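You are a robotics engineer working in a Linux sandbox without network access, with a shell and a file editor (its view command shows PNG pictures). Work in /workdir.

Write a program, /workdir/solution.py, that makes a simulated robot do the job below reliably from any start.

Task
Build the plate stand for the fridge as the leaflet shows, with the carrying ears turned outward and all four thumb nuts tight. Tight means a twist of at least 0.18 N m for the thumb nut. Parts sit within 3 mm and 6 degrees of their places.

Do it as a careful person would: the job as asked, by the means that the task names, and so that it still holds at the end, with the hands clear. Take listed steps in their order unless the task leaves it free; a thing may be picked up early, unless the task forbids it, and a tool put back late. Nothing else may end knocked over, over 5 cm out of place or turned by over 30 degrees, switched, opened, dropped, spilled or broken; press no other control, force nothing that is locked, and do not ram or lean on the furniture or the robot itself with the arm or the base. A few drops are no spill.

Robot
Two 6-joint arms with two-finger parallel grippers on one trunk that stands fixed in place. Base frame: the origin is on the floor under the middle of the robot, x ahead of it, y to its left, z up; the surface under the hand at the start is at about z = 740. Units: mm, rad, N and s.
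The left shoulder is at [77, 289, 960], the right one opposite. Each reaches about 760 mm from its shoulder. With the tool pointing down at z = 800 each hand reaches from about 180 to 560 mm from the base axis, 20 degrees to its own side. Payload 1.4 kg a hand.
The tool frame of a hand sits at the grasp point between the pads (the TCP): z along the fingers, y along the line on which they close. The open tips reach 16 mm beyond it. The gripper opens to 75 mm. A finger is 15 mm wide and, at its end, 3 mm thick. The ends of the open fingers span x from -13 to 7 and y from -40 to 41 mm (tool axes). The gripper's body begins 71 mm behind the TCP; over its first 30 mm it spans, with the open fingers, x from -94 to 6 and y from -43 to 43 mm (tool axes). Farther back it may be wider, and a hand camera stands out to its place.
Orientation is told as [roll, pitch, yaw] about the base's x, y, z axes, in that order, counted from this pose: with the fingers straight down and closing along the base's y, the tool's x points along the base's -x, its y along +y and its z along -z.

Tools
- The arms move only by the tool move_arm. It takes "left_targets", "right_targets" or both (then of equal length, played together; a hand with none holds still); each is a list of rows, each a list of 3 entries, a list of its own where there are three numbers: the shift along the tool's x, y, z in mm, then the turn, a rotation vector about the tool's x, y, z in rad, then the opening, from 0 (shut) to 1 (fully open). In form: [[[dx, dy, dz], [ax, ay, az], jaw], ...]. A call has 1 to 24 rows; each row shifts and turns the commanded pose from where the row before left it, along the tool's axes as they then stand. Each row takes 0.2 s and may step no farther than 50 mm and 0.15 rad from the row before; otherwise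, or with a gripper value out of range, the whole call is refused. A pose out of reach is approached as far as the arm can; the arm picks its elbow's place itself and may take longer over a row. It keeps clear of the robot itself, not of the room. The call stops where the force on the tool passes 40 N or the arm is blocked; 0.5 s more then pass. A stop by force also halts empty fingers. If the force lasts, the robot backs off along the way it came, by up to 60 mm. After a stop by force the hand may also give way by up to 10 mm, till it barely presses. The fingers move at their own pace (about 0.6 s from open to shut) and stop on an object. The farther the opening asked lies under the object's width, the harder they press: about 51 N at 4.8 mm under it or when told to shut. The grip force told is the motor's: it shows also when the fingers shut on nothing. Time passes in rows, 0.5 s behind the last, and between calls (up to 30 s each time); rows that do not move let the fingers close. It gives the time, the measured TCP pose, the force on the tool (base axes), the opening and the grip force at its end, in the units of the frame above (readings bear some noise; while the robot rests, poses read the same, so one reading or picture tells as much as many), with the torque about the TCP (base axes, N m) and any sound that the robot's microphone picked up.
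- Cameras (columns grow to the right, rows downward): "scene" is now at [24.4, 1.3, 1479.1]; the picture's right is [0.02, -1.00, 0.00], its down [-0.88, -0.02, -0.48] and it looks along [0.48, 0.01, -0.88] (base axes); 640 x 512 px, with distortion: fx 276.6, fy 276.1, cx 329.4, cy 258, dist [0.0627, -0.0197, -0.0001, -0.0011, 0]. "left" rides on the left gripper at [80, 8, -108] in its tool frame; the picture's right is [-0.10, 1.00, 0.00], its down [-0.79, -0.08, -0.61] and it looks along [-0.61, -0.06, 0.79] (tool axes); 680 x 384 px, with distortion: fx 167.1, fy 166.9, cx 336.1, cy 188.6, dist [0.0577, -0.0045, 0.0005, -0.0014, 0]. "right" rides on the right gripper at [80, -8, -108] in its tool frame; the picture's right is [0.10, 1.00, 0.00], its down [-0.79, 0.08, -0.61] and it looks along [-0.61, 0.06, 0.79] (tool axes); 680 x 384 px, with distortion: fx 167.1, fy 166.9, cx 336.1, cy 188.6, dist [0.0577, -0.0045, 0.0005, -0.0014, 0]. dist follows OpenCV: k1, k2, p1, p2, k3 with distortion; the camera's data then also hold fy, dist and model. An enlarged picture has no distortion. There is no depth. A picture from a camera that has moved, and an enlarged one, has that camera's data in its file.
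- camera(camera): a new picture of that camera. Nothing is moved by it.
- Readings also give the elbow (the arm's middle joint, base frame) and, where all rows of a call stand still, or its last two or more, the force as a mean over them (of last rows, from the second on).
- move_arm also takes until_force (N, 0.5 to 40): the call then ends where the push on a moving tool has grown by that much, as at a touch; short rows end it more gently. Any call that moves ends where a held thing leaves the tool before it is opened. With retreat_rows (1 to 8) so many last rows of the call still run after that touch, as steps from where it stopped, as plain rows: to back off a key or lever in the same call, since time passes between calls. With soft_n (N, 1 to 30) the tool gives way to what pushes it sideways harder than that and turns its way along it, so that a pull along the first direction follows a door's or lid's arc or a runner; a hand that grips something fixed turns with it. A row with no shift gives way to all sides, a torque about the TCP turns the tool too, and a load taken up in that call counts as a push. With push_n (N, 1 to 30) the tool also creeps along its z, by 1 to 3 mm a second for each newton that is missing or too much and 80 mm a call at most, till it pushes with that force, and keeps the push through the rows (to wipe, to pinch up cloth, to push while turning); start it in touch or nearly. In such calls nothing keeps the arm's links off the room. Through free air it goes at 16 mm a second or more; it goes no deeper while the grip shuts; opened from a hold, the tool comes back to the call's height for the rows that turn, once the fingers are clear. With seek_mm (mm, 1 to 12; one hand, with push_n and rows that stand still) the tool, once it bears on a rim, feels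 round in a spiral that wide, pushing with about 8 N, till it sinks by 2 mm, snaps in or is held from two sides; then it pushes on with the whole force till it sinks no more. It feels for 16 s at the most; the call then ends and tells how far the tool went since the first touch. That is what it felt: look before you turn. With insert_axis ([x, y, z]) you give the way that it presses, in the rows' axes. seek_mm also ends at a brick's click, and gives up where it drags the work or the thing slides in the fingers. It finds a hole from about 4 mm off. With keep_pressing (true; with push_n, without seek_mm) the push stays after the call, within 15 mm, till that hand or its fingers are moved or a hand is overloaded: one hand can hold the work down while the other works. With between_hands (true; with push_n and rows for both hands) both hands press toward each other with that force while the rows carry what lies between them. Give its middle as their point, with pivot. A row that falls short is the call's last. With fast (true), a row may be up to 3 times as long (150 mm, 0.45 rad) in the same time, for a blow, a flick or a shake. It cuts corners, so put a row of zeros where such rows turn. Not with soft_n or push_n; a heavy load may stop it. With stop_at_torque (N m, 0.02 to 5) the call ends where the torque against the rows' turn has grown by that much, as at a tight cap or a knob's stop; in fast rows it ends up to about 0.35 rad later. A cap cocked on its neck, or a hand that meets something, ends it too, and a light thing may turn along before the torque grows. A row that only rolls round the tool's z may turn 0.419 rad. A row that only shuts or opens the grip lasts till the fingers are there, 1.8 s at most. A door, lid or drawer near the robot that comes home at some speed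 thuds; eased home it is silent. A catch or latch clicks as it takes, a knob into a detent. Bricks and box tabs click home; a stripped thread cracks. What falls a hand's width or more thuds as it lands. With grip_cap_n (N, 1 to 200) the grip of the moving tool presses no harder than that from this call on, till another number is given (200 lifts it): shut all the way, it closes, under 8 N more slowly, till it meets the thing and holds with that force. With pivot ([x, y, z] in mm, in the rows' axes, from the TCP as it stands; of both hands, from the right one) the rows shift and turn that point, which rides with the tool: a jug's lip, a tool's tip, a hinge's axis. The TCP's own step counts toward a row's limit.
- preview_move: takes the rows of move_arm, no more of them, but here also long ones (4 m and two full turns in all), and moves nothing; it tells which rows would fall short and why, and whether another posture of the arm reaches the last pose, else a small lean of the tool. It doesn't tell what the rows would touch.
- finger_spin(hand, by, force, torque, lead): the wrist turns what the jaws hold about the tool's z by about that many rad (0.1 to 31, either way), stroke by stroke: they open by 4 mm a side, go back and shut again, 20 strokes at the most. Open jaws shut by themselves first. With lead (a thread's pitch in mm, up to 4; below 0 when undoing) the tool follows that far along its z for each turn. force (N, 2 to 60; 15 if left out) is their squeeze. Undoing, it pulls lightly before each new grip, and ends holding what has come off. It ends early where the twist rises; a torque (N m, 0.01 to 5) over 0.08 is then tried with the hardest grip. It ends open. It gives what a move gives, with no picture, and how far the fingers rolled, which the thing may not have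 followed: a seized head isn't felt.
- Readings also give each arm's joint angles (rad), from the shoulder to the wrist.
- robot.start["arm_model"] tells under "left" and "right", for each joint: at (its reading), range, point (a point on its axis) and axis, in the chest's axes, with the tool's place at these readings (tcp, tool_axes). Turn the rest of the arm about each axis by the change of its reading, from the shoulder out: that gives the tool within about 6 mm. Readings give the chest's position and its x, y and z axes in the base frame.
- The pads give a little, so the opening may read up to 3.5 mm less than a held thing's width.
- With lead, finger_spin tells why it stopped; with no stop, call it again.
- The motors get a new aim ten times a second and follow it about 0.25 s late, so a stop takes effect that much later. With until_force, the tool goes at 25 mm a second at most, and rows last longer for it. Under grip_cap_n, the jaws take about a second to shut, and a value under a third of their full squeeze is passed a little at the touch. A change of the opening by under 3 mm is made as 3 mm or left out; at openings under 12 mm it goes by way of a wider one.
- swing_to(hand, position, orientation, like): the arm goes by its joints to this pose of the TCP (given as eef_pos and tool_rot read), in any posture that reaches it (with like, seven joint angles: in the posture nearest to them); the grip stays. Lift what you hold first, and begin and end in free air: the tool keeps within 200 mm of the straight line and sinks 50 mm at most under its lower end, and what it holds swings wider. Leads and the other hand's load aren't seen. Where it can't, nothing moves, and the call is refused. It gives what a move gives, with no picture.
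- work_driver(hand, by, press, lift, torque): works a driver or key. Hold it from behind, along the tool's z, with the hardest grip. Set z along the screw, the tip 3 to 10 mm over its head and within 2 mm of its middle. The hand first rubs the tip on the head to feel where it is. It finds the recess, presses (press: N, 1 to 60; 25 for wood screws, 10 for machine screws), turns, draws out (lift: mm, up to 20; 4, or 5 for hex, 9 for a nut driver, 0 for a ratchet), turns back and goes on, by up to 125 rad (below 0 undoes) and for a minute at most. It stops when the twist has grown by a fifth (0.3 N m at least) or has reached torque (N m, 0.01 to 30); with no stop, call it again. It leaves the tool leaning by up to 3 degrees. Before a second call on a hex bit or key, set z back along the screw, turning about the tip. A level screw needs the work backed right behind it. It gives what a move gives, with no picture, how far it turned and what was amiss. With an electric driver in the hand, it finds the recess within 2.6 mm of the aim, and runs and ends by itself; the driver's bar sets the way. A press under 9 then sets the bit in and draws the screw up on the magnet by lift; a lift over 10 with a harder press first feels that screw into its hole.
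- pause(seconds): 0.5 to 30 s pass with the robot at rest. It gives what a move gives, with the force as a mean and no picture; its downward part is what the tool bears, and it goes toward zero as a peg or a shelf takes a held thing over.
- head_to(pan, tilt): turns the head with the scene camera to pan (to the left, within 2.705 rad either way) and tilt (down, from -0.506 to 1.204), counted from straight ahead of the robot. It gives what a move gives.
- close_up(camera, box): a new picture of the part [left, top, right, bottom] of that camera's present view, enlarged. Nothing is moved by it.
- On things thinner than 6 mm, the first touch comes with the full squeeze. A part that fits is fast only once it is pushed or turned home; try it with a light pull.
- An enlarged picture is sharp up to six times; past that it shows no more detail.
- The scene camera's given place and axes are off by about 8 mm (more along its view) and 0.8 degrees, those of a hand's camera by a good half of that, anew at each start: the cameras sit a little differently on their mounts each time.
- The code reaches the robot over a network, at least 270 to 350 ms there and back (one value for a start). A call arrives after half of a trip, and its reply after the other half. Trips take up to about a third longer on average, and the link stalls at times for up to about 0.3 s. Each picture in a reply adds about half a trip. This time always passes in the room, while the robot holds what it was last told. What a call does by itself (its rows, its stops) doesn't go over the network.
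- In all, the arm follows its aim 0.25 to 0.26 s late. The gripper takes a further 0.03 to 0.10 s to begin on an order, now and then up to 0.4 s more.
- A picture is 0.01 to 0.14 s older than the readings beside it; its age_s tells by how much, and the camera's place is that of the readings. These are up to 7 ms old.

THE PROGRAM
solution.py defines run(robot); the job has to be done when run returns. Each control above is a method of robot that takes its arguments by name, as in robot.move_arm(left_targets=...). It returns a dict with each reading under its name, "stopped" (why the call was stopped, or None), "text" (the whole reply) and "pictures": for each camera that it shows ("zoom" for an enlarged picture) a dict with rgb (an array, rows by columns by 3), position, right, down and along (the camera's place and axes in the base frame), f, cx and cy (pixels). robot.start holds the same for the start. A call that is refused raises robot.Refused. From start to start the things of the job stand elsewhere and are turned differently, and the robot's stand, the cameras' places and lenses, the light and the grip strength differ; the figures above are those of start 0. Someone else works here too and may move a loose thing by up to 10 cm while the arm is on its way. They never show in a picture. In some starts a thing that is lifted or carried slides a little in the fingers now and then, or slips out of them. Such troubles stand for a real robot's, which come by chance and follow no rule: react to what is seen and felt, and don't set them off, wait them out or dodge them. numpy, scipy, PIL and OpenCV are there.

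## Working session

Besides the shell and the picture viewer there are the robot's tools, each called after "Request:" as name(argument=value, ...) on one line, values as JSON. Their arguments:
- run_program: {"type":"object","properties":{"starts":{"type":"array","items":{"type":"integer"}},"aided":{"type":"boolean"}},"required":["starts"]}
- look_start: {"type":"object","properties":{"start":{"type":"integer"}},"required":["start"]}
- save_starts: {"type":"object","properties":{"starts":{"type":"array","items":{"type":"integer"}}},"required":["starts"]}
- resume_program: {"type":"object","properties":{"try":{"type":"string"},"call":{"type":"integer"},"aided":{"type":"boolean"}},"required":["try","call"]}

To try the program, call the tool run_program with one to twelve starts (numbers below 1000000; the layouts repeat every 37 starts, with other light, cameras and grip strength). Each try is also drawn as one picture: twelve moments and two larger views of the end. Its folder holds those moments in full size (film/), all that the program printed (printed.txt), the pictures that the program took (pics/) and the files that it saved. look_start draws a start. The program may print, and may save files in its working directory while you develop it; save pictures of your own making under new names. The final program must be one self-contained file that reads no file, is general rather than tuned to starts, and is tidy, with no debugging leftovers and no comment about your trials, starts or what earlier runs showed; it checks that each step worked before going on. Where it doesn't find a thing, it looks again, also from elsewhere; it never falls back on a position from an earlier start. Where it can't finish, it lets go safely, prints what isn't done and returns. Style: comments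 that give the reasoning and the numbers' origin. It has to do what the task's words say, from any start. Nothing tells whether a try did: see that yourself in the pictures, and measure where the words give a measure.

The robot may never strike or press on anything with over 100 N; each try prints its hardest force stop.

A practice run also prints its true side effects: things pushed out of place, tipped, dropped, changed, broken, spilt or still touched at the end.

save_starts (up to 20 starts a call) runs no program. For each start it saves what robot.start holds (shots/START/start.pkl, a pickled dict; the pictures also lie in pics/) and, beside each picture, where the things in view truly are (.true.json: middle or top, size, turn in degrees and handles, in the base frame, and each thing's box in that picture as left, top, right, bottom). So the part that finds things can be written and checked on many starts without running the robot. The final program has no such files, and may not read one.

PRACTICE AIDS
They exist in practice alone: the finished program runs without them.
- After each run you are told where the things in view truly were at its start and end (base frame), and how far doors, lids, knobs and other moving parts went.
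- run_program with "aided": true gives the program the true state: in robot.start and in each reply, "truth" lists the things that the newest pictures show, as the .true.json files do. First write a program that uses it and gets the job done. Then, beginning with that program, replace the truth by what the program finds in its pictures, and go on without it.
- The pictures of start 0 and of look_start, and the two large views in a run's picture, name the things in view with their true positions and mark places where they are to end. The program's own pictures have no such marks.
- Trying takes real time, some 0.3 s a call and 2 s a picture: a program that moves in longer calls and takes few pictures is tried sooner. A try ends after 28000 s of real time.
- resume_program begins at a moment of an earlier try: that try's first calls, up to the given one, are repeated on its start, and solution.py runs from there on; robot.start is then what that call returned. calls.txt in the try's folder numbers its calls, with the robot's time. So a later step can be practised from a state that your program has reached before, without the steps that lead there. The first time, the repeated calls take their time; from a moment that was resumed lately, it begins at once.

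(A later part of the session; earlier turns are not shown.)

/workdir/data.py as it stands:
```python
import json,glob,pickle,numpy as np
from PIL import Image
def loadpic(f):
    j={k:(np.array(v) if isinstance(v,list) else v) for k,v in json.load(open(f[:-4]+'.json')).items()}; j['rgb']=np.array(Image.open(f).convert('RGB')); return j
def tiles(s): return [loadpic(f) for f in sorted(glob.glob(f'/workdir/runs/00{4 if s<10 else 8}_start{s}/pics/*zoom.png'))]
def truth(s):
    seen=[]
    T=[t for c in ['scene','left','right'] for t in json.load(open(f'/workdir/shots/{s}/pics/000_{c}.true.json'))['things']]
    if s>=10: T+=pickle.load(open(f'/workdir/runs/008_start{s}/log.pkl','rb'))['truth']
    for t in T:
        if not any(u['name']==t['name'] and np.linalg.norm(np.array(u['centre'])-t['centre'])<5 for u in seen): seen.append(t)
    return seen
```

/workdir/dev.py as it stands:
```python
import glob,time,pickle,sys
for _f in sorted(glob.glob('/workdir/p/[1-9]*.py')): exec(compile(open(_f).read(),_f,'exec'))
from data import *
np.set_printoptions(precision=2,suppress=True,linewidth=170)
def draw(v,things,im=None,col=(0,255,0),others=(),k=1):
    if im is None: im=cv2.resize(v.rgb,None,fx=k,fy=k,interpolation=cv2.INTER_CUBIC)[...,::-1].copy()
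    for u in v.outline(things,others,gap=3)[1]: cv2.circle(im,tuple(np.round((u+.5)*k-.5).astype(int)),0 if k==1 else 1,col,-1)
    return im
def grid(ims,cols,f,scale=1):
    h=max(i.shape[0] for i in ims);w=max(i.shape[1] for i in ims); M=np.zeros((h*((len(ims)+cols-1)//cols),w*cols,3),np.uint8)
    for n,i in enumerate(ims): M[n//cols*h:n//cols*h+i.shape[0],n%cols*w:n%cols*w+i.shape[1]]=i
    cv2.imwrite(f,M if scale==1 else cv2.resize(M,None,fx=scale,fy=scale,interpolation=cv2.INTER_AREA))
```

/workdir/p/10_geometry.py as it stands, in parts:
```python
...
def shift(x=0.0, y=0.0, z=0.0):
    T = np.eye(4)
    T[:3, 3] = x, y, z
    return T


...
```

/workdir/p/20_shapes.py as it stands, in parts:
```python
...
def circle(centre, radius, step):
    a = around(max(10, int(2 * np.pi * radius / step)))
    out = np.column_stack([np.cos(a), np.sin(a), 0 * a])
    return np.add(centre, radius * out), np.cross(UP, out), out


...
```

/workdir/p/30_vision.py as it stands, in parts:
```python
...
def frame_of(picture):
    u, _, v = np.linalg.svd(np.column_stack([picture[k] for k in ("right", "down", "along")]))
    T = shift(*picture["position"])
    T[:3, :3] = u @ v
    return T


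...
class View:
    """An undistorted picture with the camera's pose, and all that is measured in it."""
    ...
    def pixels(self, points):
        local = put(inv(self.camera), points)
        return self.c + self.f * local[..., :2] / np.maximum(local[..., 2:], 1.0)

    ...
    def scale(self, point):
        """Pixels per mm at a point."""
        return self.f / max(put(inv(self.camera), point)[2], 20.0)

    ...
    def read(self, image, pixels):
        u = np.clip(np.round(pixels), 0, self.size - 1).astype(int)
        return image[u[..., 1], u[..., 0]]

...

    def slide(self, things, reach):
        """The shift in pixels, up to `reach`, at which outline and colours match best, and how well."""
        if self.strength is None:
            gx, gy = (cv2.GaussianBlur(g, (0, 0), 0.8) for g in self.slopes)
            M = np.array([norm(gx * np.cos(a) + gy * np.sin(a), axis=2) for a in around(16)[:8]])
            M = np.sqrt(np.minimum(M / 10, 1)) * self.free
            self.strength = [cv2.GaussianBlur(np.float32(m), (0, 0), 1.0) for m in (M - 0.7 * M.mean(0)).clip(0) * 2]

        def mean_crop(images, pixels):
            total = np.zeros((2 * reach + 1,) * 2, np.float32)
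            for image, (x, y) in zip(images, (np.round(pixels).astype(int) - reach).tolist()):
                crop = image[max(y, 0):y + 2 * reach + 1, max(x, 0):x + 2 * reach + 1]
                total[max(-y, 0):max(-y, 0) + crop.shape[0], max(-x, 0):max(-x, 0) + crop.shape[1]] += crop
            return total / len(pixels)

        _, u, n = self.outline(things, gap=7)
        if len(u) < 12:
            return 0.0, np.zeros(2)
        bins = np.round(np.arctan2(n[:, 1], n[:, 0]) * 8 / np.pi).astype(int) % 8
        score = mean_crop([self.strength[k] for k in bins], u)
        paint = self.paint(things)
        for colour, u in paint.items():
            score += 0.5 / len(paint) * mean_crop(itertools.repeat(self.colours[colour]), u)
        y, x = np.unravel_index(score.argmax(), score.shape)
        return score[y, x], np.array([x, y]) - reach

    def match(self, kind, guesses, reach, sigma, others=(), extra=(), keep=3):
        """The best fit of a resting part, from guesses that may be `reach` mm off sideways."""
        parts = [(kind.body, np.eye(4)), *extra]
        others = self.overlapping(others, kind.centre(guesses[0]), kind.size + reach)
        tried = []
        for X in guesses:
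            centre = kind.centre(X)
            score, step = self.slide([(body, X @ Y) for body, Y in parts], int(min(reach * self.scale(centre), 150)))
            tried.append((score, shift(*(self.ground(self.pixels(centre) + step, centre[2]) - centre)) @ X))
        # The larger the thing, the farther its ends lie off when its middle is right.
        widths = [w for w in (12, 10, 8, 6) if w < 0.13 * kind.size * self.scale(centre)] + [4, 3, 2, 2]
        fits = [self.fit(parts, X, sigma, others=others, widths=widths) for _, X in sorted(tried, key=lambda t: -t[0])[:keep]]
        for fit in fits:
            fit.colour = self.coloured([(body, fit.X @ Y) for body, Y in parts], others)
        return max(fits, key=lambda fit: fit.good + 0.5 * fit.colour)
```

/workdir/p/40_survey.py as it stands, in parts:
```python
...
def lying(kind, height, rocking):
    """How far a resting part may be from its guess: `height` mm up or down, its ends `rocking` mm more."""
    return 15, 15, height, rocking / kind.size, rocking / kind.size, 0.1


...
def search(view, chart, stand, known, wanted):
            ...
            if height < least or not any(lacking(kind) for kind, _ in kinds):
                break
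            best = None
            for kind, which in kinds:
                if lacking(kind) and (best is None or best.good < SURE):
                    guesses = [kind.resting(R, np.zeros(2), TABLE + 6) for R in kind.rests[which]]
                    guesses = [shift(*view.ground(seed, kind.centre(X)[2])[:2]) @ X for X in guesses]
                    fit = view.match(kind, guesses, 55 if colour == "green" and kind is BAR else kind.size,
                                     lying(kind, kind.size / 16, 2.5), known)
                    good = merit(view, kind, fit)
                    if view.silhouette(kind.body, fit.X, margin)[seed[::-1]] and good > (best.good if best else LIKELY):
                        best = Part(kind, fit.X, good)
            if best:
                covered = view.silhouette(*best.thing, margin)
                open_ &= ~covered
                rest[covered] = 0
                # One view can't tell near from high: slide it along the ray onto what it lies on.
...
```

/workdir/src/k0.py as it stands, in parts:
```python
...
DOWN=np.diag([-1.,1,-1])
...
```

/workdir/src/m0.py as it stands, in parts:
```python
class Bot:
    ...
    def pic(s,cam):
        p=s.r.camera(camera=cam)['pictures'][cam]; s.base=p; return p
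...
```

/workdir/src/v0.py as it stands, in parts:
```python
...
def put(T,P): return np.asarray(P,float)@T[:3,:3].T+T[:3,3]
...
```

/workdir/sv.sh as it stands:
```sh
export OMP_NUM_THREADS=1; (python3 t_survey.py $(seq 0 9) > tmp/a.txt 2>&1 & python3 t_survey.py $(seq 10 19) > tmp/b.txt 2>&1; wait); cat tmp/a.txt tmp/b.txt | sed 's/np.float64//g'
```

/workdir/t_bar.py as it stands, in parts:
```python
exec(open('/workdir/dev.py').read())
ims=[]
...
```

View /workdir/tmp/m.png

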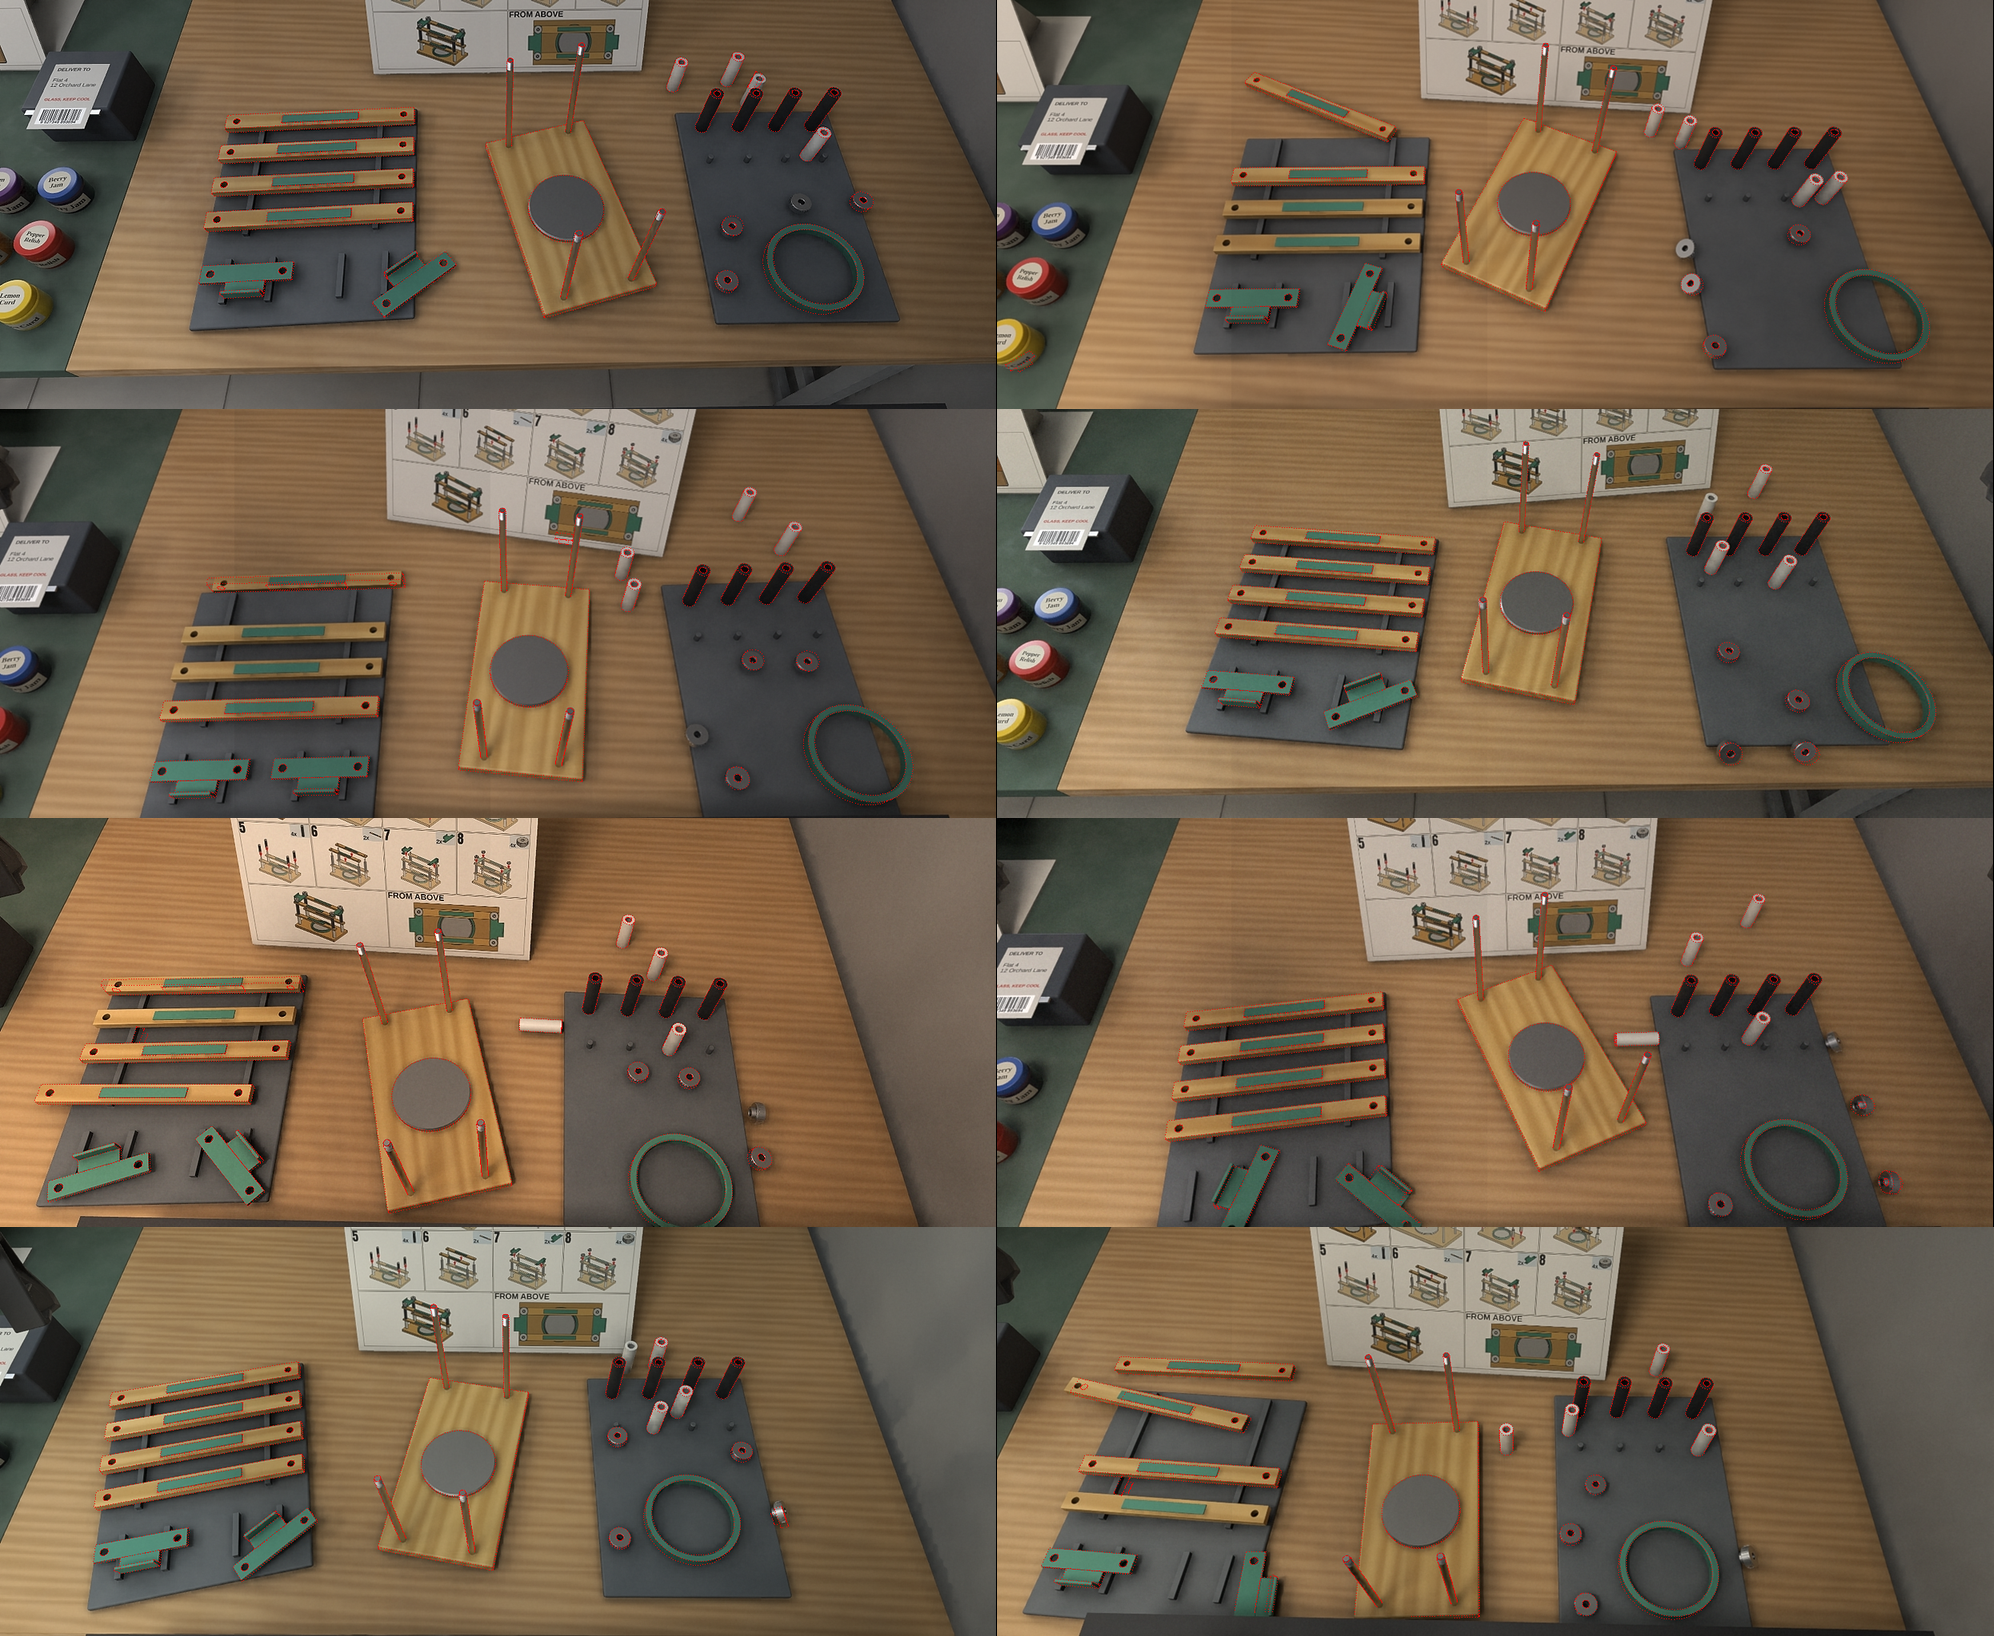

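```bash
cd /workdir; python3 - <<'EOF'
p='/workdir/p/30_vision.py'; s=open(p).read()
s=s.replace('''    def slide(self, things, reach):
        """The shift in pixels, up to `reach`, at which outline and colours match best, and how well."""''','''    def slide(self, things, reach, seed=None):
        """The shift in pixels, up to `reach`, at which outline and colours match best, and how well.

        With a seed, only shifts count at which the things cover that pixel.
        """''')
s=s.replace('''        score = mean_crop([self.strength[k] for k in bins], u)
''','''        score = mean_crop([self.strength[k] for k in bins], u)
        if seed is not None:
            score += cv2.fillConvexPoly(np.zeros_like(score), cv2.convexHull(np.int32(np.round(seed - u)) + reach), 1) - 1
''')
s=s.replace("others=(), extra=(), keep=3):","others=(), extra=(), seed=None):")
s=s.replace("int(min(reach * self.scale(centre), 150)))","int(min(reach * self.scale(centre), 150)), seed)")
s=s.replace("key=lambda t: -t[0])[:keep]]","key=lambda t: -t[0])[:4]]")
open(p,'w').write(s)
p='/workdir/p/40_survey.py'; s=open(p).read()
s=s.replace("lying(kind, kind.size / 16, 2.5), known)","lying(kind, kind.size / 16, 2.5), known, seed=seed)")
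open(p,'w').write(s)
EOF
sh sv.sh
```

```text
0 stand 0.85 t 2.8 4.0 ((-630.0), (565.0)) [ 660. -265.  660.  160.]
      bar  | 0.97 T0 0,-0,-0 | 0.97 T0 -0,-0,-0 | 0.97 T0 -1,0,-0 | 0.87 T4 -6,-3,6
1 stand 0.79 t 2.5 4.3 ((-680.0), (520.0)) [ 710. -230.  710.  200.]
      ear  | 0.83 T8 0,1,2 | 0.72 T0 3,1,1
   !! short  | 0.95 T1 -3,-2,0 | 0.87 T1 -1,-2,0 | 0.87 T1 -2,-3,0
2 stand 0.86 t 1.9 4.4 ((-480.0), (720.0)) [644. -80. 647. 345.]
      ear  | 0.80 T6 -5,-5,7 | 0.64 T1 -4,-4,7
3 stand 0.87 t 2.3 4.1 ((-630.0), (565.0)) [ 675. -265.  651.  160.]
      ear  | 0.70 T6 1,0,3 | 0.70 T3 2,1,5
4 stand 0.87 t 2.2 6.4 ((-680.0), (520.0)) [ 648. -305.  676.  120.]
      ear  | 0.73 T0 -2,-1,1 | 0.71 T1 -2,-1,1
      thumb  | 0.88 T9 @260,-270 | 0.79 T54 @240,566 | 0.69 T39 @344,-257 | 0.69 T6 @414,-410
5 stand 0.84 t 1.8 6.5 ((-630.0), (570.0)) [ 688. -275.  628.  190.]
      bar  | 0.95 T1 -1,0,-0 | 0.94 T1 -1,0,-0 | 0.93 T1 -1,0,-0 | 0.67 T2 -11,-5,15
6 stand 0.88 t 2.0 3.8 ((-480.0), (715.0)) [670. 100. 631. 440.]
7 stand 0.88 t 2.7 5.4 ((-680.0), (515.0)) [ 725. -355.  690.   70.]
      ear  | 0.69 T0 2,0,0 | 0.68 T1 1,0,1
   !! short  | 0.91 T1 -1,-1,0 | 0.91 T1 -1,-1,0 | 0.89 T1 -1,-2,0
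      thumb  | 0.83 T49 @277,-289 | 0.81 T45 @270,-385 | 0.75 T6 @337,-387 | 0.64 T6 @407,-314
8 stand 0.89 t 2.1 4.2 ((-530.0), (665.0)) [675. -55. 637. 275.]
      ear  | 0.73 T9 1,1,-1 | 0.68 T0 3,1,0
9 stand 0.86 t 2.7 5.2 ((-630.0), (565.0)) [ 596. -210.  627.  215.]
      ear  | 0.85 T0 1,1,0 | 0.56 T8 -1,-0,10
10 stand 0.77 t 2.8 5.5 ((-630.0), (565.0)) [653. -70. 623. 215.]
      bar  | 0.98 T0 -1,1,-0 | 0.98 T0 -1,1,0 | 0.97 T0 -1,-0,-0 | 0.68 T3 -6,-2,7
11 stand 0.86 t 2.7 4.6 ((-480.0), (715.0)) [583. -20. 604. 410.]
      ear  | 0.81 T0 -1,-0,0 | 0.70 T0 -1,-1,1
12 stand 0.90 t 2.1 3.7 ((-530.0), (665.0)) [ 666. -120.  659.  315.]
      ear  | 0.79 T1 -3,-1,1 | 0.60 T6 -1,-2,-1
13 stand 0.82 t 1.8 4.0 ((-530.0), (665.0)) [ 705. -135.  705.  295.]
14 stand 0.77 t 2.0 4.6 ((-630.0), (565.0)) [ 611. -225.  597.  210.]
      ear  | 0.74 T171 -1,0,-6 | 0.61 T157 0,0,2
      short  | 0.91 T0 -1,-1,0 | 0.87 T1 -1,-2,0 | 0.86 T1 -1,-1,0 | 0.72 T89 -0,-0,1
   !! thumb  | 0.86 T23 @212,-254 | 0.72 T86 @236,-468 | 0.64 T24 @334,-461
15 stand 0.81 t 2.2 4.3 ((-530.0), (665.0)) [ 605. -150.  612.  305.]
      bar  | 0.98 T0 -1,0,-0 | 0.98 T0 -1,0,-0 | 0.97 T0 -1,0,-0 | 0.78 T4 -5,-3,4
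   !! thumb  | 0.79 T23 @305,-143 | 0.75 T8 -0,-0,2 | 0.71 T6 @363,-259
16 stand 0.83 t 3.0 6.2 ((-580.0), (615.0)) [ 610. -235.  588.  195.]
      bar  | 0.98 T0 -1,-0,-0 | 0.97 T0 -1,-1,-0 | 0.96 T0 -1,-0,-0 | 0.62 T4 -1,-1,2
      ear  | 0.83 T4 -2,-2,3 | 0.76 T5 -2,-2,5
      short  | 0.89 T1 -2,1,4 | 0.86 T0 1,0,0 | 0.81 T1 1,0,0 | 0.54 T1 -3,3,6
      thumb  | 0.95 T3 @346,-207 | 0.91 T7 @261,-170 | 0.76 T7 @254,-400 | 0.71 T6 @383,-258
17 stand 0.84 t 2.3 4.5 ((-530.0), (665.0)) [ 625. -190.  632.  245.]
      ear  | 0.73 T1 -1,-1,0 | 0.67 T7 -1,-1,2
   !! short  | 0.86 T1 1,0,0 | 0.85 T1 2,0,0 | 0.72 T1 -2,2,5
      long   | 0.83 T1 2,0,-0 | 0.77 T0 1,0,-0 | 0.72 T1 1,0,-0 | 0.68 T4 3,-1,0
18 stand 0.83 t 2.5 7.0 ((-530.0), (665.0)) [ 622. -180.  598.  250.]
      ear  | 0.85 T0 0,1,0 | 0.70 T0 2,1,1
      short  | 0.87 T1 -4,-0,2 | 0.86 T0 -1,-0,0 | 0.81 T1 -2,-1,0 | 0.71 T0 -1,-1,0
19 stand 0.85 t 1.8 5.0 ((-480.0), (720.0)) [ 557. -140.  576.  290.]
      bar  | 0.97 T1 -2,-0,0 | 0.93 T1 -2,-1,0 | 0.89 T0 -5,-4,1 | 0.85 T0 -3,1,0
      ear  | 0.84 T1 -2,-1,0 | 0.82 T2 -4,-3,11
      long   | 0.84 T1 2,0,-0 | 0.84 T1 3,0,-0 | 0.78 T1 3,0,-0 | 0.71 T0 1,1,-0
      thumb  | 0.78 T57 @350,513 | 0.77 T14 @209,-97 | 0.73 T27 @368,-116 | 0.71 T11 @296,-82
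```

```bash
cd /workdir; cat src/e_cal.py; cat t_fing.py; ls runs/005_start0/pics | head -70
```

```text
def run(robot):
    b=Bot(robot); rng=np.random.default_rng(1); log=[]
    base=[t for t in robot.start['truth'] if t['name']=='plate stand base'][0]
    C=np.array(base['centre'][:2]+[740.]); Rb=Rz(np.radians(base['yaw']))
    P=np.array([C+Rb@[sx*135,sy*75,0] for sx in(1,-1) for sy in(1,-1)]+[C+Rb@[sx*123,sy*45,195] for sx in(1,-1) for sy in(1,-1)])
    park(b); b.take(robot.head_to(pan=0.0,tilt=1.03)); c=b.pic('scene')
    log.append(('scene',dict(b.last),b.zoom('scene',boxfor(c,P,[640,512]))))
    for side in SG:
        ct=camtool(robot.start,side); n=0
        while n<18:
            p=np.array([rng.uniform(220,520),rng.uniform(-150,330)*SG[side]+C[1],rng.uniform(985,1060)])
            az=np.arctan2(p[1]-300*SG[side],p[0]-60)
            R=Rz(az+rng.uniform(-.6,.6))@Ry(-rng.uniform(0,.8))@Rz(rng.uniform(-1.8,1.8))@DOWN
            q=ik(side,p,R)
            if margin(q)<0.08: continue
            cc=camat(ct,p,R)
            if cc['position'][2]<985: continue
            if ((P-cc['position'])@cc['along']).min()<60: continue
            u=proj(cc,P)
            if (u[:,0].min()<40 or u[:,0].max()>640 or u[:,1].min()<10 or u[:,1].max()>240): continue
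            path=b.jline(side,q)
            if min(min(a[2],(a+B@[90,0,-108])[2]) for a,B in path)<975: continue
            b.go(side,p,R,joint=True,jaw=[1,1,0.0][n%3]); n+=1
            cc=camat(ct,*b.pose(side))
            log.append((side,dict(b.last),b.zoom(side,boxfor(cc,P,[680,384],20)),p,R))
        # small steps
        p=C*[1,1,0]+[-110,SG[side]*100,1000]; R=Rz(-.3*SG[side])@Ry(-.3)@DOWN
        b.go(side,p,R,joint=True,jaw=1); p0,R1=b.pose(side)
        print(side,'aim',p,'got',p0)
        for ax in range(3):
            for k,d in enumerate([1]*6+[-1]*12+[1]*6):
                v=np.zeros(3);v[ax]=d
                b.play(side,[[list(R.T@v),[0,0,0],1]]); p1,R2=b.pose(side)
                print(ax,d,(p1-p0).round(1),np.degrees(logR(R2@R1.T)).round(2),b.last[side+'_contact_force'])
                if k in(5,17,23) or (ax==0 and k==0):
                    cc=camat(ct,*b.pose(side)); log.append((side+'step',dict(b.last),b.zoom(side,boxfor(cc,P,[680,384],20)),p,R))
        for j in (1,.5,.24,0):
            b.play(side,[[[0,0,0],[0,0,0],j]])
            log.append((side+'jaw',dict(b.last),b.zoom(side,[236,135,436,248])))
            if j in(1,.24): log.append((side+'full',dict(b.last),b.pic(side)))
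        b.go(side,[330,400*SG[side],1170],Rz(0.3*SG[side])@Ry(-1.1)@DOWN,joint=True,jaw=1)
    pickle.dump(log,open('log.pkl','wb'))
    print('#'*1500)
for f in('k0','m0','v0'): exec(open(f'src/{f}.py').read())
ims=[]
for st in (0,37):
  L=pickle.load(open(f'runs/005_start{st}/log.pkl','rb'))
  for l in L:
    if l[0]=='rightjaw' or (l[0]=='leftjaw' and st==37):
        side=l[0][:-3]; last=l[1]; pic=l[2]; p=np.array(last[side+'_eef_pos']);R=rpy(last[side+'_tool_rot']); o=last[side+'_opening']/2
        im=np.clip((pic['rgb']/255.)**.6*255,0,255).astype(np.uint8)[...,::-1].copy()
        for s in(1,-1):
            for P in([7,s*o,16],[7,s*o,0],[7,s*o,-20],[7,s*o,-40],[7,s*o,-55],[7,s*(o+28),-55],[-5,s*o,16]):
                u=proj(pic,p+R@P)[0]; cv2.circle(im,tuple(u.astype(int)),2,(0,0,255),-1)
        ims.append(im); print(l[0],2*o,pic['f'])
ims=[ims[i] for i in(0,2,3,4,6,7)]
cv2.imwrite('tmp/a.png',np.vstack([np.hstack(ims[i:i+3]) for i in (0,3)]))
000_left.json
000_left.png
000_right.json
000_right.png
000_scene.json
000_scene.png
007_scene.json
007_scene.png
008_zoom.json
008_zoom.png
010_zoom.json
010_zoom.png
013_zoom.json
013_zoom.png
015_zoom.json
015_zoom.png
018_zoom.json
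018_zoom.png
020_zoom.json
020_zoom.png
022_zoom.json
022_zoom.png
025_zoom.json
025_zoom.png
028_zoom.json
028_zoom.png
030_zoom.json
030_zoom.png
033_zoom.json
033_zoom.png
036_zoom.json
036_zoom.png
040_zoom.json
040_zoom.png
042_zoom.json
042_zoom.png
045_zoom.json
045_zoom.png
048_zoom.json
048_zoom.png
050_zoom.json
050_zoom.png
053_zoom.json
053_zoom.png
055_zoom.json
055_zoom.png
059_zoom.json
059_zoom.png
066_zoom.json
066_zoom.png
081_zoom.json
081_zoom.png
089_zoom.json
089_zoom.png
097_zoom.json
097_zoom.png
112_zoom.json
112_zoom.png
120_zoom.json
120_zoom.png
128_zoom.json
128_zoom.png
143_zoom.json
143_zoom.png
151_zoom.json
151_zoom.png
153_zoom.json
153_zoom.png
154_left.json
154_left.png
```

```bash
cd /workdir; cat > t_fing2.py <<'EOF'
exec(open('/workdir/dev.py').read())
def pose(last,side):
    T=shift(*last[side+'_eef_pos']); T[:3,:3]=Rotation.from_euler('xyz',last[side+'_tool_rot']).as_matrix()@DOWN[:3,:3]; return T
ims=[]
for st in (0,9,37):
  L=pickle.load(open(f'runs/005_start{st}/log.pkl','rb'))
  for l in L:
    if l[0].endswith('jaw') and l[1][l[0][:-3]+'_opening']>10:
        side=l[0][:-3]; last=l[1]; pic=l[2]; T=pose(last,side); o=last[side+'_opening']
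        v=View(pic,frame_of(pic),np.zeros(3))
        im=np.clip((pic['rgb']/255.)**.5*255,0,255).astype(np.uint8)[...,::-1].copy()
        for sg in (1,-1):
            for P in ([7,sg*o/2,16],[7,sg*(o/2+3),16],[-7,sg*o/2,16],[7,sg*o/2,-10],[7,sg*(o/2+9),-10]):
                cv2.circle(im,tuple(v.pixels(put(T,P)).astype(int)),2,(0,0,255),-1)
        if side=='right' or st==0: ims.append(im)
grid(ims,3,'tmp/m.png')
EOF
python3 t_fing2.py
```

```text
(no output)
```

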